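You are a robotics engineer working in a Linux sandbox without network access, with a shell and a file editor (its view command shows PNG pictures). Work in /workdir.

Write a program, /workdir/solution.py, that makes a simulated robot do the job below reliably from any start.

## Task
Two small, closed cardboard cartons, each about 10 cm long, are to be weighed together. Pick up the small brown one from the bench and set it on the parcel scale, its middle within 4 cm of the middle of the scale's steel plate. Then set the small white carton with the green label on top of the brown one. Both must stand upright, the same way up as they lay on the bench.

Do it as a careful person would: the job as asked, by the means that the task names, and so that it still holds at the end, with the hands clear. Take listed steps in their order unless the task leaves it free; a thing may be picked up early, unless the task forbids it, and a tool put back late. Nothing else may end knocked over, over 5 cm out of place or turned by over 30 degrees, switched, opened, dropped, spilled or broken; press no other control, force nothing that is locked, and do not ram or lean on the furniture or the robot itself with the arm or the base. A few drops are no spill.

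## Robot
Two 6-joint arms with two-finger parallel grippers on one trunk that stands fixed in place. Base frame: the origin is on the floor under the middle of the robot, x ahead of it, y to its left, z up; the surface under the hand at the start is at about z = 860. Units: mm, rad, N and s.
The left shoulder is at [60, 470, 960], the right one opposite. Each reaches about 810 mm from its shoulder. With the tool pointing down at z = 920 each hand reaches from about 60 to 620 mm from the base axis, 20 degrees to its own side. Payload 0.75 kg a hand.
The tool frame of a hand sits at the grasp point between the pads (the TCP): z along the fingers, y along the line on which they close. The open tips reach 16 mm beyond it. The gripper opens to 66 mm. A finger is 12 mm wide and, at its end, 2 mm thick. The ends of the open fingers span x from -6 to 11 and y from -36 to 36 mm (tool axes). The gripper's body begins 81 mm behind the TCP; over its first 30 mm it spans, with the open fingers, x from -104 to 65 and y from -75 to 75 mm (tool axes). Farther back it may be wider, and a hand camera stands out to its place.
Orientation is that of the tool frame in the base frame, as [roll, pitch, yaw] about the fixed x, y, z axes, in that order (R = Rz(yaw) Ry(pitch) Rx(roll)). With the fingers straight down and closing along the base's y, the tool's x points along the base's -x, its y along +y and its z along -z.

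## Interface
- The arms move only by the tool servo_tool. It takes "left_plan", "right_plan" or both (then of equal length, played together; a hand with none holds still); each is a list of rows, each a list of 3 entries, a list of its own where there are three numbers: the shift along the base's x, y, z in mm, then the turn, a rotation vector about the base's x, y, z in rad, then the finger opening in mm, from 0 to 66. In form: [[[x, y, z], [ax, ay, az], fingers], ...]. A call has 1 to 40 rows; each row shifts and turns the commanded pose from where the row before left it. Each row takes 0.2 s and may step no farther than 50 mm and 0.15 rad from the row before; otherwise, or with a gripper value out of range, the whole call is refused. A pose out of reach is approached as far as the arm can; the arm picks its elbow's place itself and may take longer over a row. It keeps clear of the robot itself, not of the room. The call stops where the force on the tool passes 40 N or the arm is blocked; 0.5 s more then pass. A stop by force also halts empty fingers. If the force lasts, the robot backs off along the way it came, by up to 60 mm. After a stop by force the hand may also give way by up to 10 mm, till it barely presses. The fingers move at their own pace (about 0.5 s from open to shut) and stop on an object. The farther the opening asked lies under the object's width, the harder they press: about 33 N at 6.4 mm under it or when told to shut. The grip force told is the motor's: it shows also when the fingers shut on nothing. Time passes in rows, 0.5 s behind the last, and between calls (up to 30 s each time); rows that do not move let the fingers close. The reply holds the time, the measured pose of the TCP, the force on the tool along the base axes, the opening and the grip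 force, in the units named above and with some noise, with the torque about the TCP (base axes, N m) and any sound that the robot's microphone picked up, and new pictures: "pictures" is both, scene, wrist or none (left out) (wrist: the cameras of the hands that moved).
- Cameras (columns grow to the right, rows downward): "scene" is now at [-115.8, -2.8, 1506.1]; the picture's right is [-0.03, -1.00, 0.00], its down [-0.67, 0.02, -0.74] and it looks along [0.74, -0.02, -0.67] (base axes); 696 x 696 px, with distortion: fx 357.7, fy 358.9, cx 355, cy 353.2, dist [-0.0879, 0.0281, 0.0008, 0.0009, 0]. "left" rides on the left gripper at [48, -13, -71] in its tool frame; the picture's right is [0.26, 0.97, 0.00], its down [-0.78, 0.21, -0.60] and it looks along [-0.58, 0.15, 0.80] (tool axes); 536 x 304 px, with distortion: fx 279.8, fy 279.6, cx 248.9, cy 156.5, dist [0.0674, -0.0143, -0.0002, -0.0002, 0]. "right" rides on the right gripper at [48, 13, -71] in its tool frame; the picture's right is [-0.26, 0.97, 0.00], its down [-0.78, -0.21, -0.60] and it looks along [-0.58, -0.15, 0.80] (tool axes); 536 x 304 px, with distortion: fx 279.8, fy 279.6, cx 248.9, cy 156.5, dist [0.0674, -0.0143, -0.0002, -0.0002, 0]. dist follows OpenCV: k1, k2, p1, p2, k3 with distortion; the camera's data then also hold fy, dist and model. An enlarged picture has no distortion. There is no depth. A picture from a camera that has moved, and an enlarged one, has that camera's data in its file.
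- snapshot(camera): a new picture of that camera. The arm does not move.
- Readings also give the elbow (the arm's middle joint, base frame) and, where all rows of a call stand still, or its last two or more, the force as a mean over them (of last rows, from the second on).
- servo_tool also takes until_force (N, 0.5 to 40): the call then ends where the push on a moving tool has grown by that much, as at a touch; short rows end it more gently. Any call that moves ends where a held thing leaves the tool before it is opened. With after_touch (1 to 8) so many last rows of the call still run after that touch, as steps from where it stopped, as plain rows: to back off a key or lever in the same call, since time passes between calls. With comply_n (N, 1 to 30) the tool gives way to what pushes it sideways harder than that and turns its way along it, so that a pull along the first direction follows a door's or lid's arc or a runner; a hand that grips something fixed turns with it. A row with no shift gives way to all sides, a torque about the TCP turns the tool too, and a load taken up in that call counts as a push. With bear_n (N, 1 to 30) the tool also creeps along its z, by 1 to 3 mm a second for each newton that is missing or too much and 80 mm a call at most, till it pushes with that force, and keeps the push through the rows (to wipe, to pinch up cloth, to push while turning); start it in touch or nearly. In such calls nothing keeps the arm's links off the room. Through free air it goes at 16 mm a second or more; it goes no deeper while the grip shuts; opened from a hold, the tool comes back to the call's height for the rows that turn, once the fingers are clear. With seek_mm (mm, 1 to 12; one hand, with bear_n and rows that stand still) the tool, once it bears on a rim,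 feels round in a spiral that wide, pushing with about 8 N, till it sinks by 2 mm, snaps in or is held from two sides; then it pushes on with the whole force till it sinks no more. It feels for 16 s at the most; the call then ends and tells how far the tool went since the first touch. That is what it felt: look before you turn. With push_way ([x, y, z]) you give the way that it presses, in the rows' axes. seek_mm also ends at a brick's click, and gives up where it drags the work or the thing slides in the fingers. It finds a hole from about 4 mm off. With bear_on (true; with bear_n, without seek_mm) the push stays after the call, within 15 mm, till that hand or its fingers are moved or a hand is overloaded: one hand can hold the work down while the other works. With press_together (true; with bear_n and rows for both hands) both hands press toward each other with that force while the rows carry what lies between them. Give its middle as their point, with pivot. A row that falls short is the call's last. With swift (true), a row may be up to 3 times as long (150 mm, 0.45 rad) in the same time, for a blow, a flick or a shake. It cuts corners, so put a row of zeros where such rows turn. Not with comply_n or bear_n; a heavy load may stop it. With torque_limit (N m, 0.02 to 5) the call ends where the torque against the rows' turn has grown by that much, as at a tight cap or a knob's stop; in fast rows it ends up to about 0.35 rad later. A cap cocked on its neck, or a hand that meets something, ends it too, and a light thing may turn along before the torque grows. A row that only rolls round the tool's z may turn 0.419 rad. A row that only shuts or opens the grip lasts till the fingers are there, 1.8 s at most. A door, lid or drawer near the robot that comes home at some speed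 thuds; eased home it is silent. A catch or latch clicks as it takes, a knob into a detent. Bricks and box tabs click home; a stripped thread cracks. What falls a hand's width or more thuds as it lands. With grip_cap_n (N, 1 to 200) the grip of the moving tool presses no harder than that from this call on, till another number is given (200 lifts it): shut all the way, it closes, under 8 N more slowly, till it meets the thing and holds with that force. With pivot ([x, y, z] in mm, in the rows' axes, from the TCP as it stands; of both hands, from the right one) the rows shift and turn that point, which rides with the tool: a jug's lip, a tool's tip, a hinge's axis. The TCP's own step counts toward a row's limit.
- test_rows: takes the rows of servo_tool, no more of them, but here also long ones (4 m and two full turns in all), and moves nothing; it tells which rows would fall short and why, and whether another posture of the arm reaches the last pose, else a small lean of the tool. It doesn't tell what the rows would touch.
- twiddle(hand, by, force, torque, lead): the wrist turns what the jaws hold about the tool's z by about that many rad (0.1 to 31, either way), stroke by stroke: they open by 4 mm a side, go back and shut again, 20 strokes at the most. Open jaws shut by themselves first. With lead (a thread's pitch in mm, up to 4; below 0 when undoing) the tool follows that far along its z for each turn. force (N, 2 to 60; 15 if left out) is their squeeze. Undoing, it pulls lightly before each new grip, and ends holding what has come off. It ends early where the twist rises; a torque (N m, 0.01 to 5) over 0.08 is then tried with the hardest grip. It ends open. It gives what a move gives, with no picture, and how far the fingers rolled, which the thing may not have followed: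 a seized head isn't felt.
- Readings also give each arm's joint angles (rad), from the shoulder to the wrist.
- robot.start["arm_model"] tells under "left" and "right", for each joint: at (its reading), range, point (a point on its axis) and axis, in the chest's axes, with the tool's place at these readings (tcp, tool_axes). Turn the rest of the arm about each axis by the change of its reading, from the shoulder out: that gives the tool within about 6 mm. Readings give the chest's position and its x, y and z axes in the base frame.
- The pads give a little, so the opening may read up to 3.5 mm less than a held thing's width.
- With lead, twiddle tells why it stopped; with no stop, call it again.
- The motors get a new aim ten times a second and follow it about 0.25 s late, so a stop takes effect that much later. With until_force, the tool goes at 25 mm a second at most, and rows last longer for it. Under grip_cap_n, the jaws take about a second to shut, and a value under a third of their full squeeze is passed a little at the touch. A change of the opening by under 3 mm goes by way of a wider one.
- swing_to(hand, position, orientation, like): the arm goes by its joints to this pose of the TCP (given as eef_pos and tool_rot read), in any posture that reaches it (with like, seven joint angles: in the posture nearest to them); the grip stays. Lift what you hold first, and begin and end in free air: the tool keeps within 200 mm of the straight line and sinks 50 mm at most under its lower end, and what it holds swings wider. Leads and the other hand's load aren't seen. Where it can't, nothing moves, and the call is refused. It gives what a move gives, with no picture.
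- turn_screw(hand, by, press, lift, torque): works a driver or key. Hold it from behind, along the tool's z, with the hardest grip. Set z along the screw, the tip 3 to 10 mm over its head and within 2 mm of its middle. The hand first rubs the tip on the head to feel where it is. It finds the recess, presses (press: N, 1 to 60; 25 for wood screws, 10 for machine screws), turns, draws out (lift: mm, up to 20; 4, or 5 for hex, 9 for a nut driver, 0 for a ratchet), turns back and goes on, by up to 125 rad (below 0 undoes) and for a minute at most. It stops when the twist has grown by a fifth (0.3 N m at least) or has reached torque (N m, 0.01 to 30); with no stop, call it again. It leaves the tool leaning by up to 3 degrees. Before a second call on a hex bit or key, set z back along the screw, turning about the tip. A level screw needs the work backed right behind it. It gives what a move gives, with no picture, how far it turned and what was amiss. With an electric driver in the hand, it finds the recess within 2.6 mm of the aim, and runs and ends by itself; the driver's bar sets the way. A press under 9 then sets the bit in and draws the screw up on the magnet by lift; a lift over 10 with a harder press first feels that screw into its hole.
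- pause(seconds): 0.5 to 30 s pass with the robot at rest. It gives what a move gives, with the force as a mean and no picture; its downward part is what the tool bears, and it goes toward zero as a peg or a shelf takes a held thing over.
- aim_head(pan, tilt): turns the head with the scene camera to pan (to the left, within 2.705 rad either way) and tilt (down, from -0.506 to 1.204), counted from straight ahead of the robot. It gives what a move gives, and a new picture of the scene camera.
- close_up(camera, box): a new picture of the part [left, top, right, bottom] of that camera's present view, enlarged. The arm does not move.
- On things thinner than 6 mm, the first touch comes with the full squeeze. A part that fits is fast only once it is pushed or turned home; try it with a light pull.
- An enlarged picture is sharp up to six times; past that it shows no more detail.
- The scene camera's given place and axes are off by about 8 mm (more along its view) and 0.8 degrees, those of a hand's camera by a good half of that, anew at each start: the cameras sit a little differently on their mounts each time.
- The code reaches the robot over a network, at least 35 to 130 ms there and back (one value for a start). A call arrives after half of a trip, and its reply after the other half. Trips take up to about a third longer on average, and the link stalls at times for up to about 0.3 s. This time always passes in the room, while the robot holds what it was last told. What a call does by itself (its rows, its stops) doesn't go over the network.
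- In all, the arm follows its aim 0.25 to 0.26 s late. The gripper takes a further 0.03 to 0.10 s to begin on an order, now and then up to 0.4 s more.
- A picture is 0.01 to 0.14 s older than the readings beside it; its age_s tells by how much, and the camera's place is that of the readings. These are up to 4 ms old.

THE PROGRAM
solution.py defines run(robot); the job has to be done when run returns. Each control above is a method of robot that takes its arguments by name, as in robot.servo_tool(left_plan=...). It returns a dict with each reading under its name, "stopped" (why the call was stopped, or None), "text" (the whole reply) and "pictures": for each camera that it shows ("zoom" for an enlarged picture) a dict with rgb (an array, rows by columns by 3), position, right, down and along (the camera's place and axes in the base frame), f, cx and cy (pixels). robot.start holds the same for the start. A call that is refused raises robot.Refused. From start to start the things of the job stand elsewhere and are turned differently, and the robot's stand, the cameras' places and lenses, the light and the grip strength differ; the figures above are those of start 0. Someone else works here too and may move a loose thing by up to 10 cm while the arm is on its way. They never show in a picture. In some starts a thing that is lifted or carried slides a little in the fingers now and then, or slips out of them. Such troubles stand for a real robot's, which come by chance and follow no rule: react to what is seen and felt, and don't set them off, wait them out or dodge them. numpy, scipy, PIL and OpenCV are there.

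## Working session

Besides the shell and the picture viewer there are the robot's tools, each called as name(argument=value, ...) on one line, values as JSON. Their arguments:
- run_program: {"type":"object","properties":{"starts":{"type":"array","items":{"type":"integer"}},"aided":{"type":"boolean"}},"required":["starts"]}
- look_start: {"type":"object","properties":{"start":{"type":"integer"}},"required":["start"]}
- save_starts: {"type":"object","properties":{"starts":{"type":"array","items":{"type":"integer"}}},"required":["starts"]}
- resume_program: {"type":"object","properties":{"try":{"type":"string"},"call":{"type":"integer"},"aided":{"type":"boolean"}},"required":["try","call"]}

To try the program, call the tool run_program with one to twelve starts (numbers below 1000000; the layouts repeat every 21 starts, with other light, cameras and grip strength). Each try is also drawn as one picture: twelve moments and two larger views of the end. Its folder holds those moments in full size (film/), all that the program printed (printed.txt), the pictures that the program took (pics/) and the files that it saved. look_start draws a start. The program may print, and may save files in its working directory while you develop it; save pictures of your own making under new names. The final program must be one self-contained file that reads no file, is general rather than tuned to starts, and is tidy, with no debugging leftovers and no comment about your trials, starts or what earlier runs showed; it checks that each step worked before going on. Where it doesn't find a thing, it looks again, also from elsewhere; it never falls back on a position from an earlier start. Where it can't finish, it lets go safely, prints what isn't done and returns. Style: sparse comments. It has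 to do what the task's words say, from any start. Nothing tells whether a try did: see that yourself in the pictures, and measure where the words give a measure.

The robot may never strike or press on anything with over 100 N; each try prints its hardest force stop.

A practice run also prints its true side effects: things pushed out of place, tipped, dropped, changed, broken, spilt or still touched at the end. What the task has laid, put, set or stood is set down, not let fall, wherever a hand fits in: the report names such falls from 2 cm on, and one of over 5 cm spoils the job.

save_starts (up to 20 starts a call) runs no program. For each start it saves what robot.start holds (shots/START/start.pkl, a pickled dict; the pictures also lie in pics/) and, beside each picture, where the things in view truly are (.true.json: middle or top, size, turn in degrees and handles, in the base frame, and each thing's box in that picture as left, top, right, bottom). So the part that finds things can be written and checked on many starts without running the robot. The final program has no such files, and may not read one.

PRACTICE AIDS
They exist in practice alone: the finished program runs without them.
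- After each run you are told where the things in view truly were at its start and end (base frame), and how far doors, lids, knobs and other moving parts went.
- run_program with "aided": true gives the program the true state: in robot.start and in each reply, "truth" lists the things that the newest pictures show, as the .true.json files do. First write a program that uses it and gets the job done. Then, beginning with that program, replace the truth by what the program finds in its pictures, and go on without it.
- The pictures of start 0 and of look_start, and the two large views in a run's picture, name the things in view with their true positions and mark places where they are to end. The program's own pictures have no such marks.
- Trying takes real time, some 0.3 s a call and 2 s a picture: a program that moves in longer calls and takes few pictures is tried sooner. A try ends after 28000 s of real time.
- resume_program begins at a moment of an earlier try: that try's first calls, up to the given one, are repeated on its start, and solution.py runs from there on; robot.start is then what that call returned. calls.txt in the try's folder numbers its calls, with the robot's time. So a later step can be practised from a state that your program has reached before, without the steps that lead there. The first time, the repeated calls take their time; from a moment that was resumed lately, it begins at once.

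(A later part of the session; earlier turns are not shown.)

View /workdir/work/endsheet_d.png

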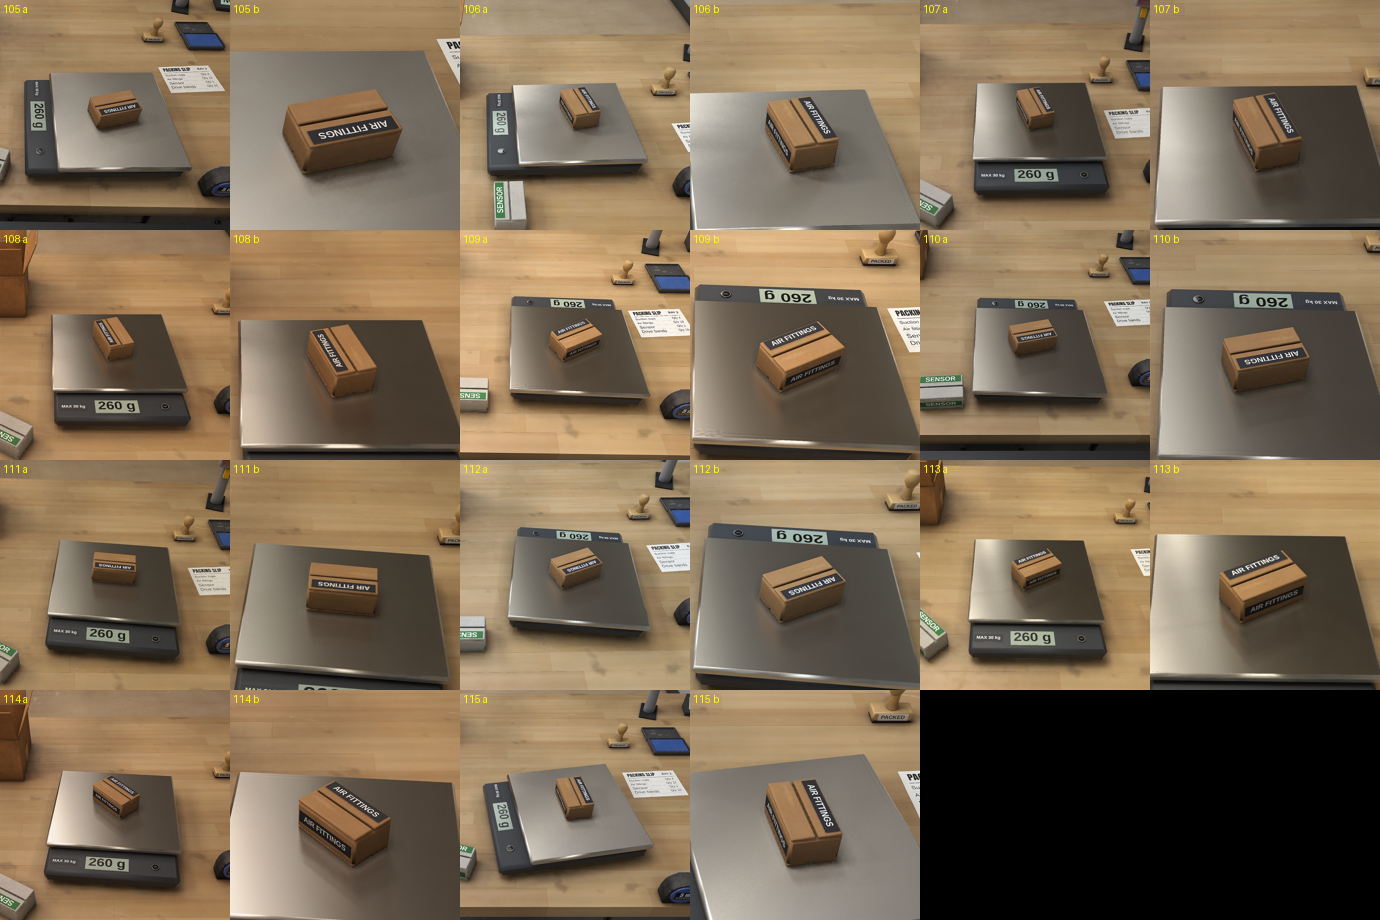

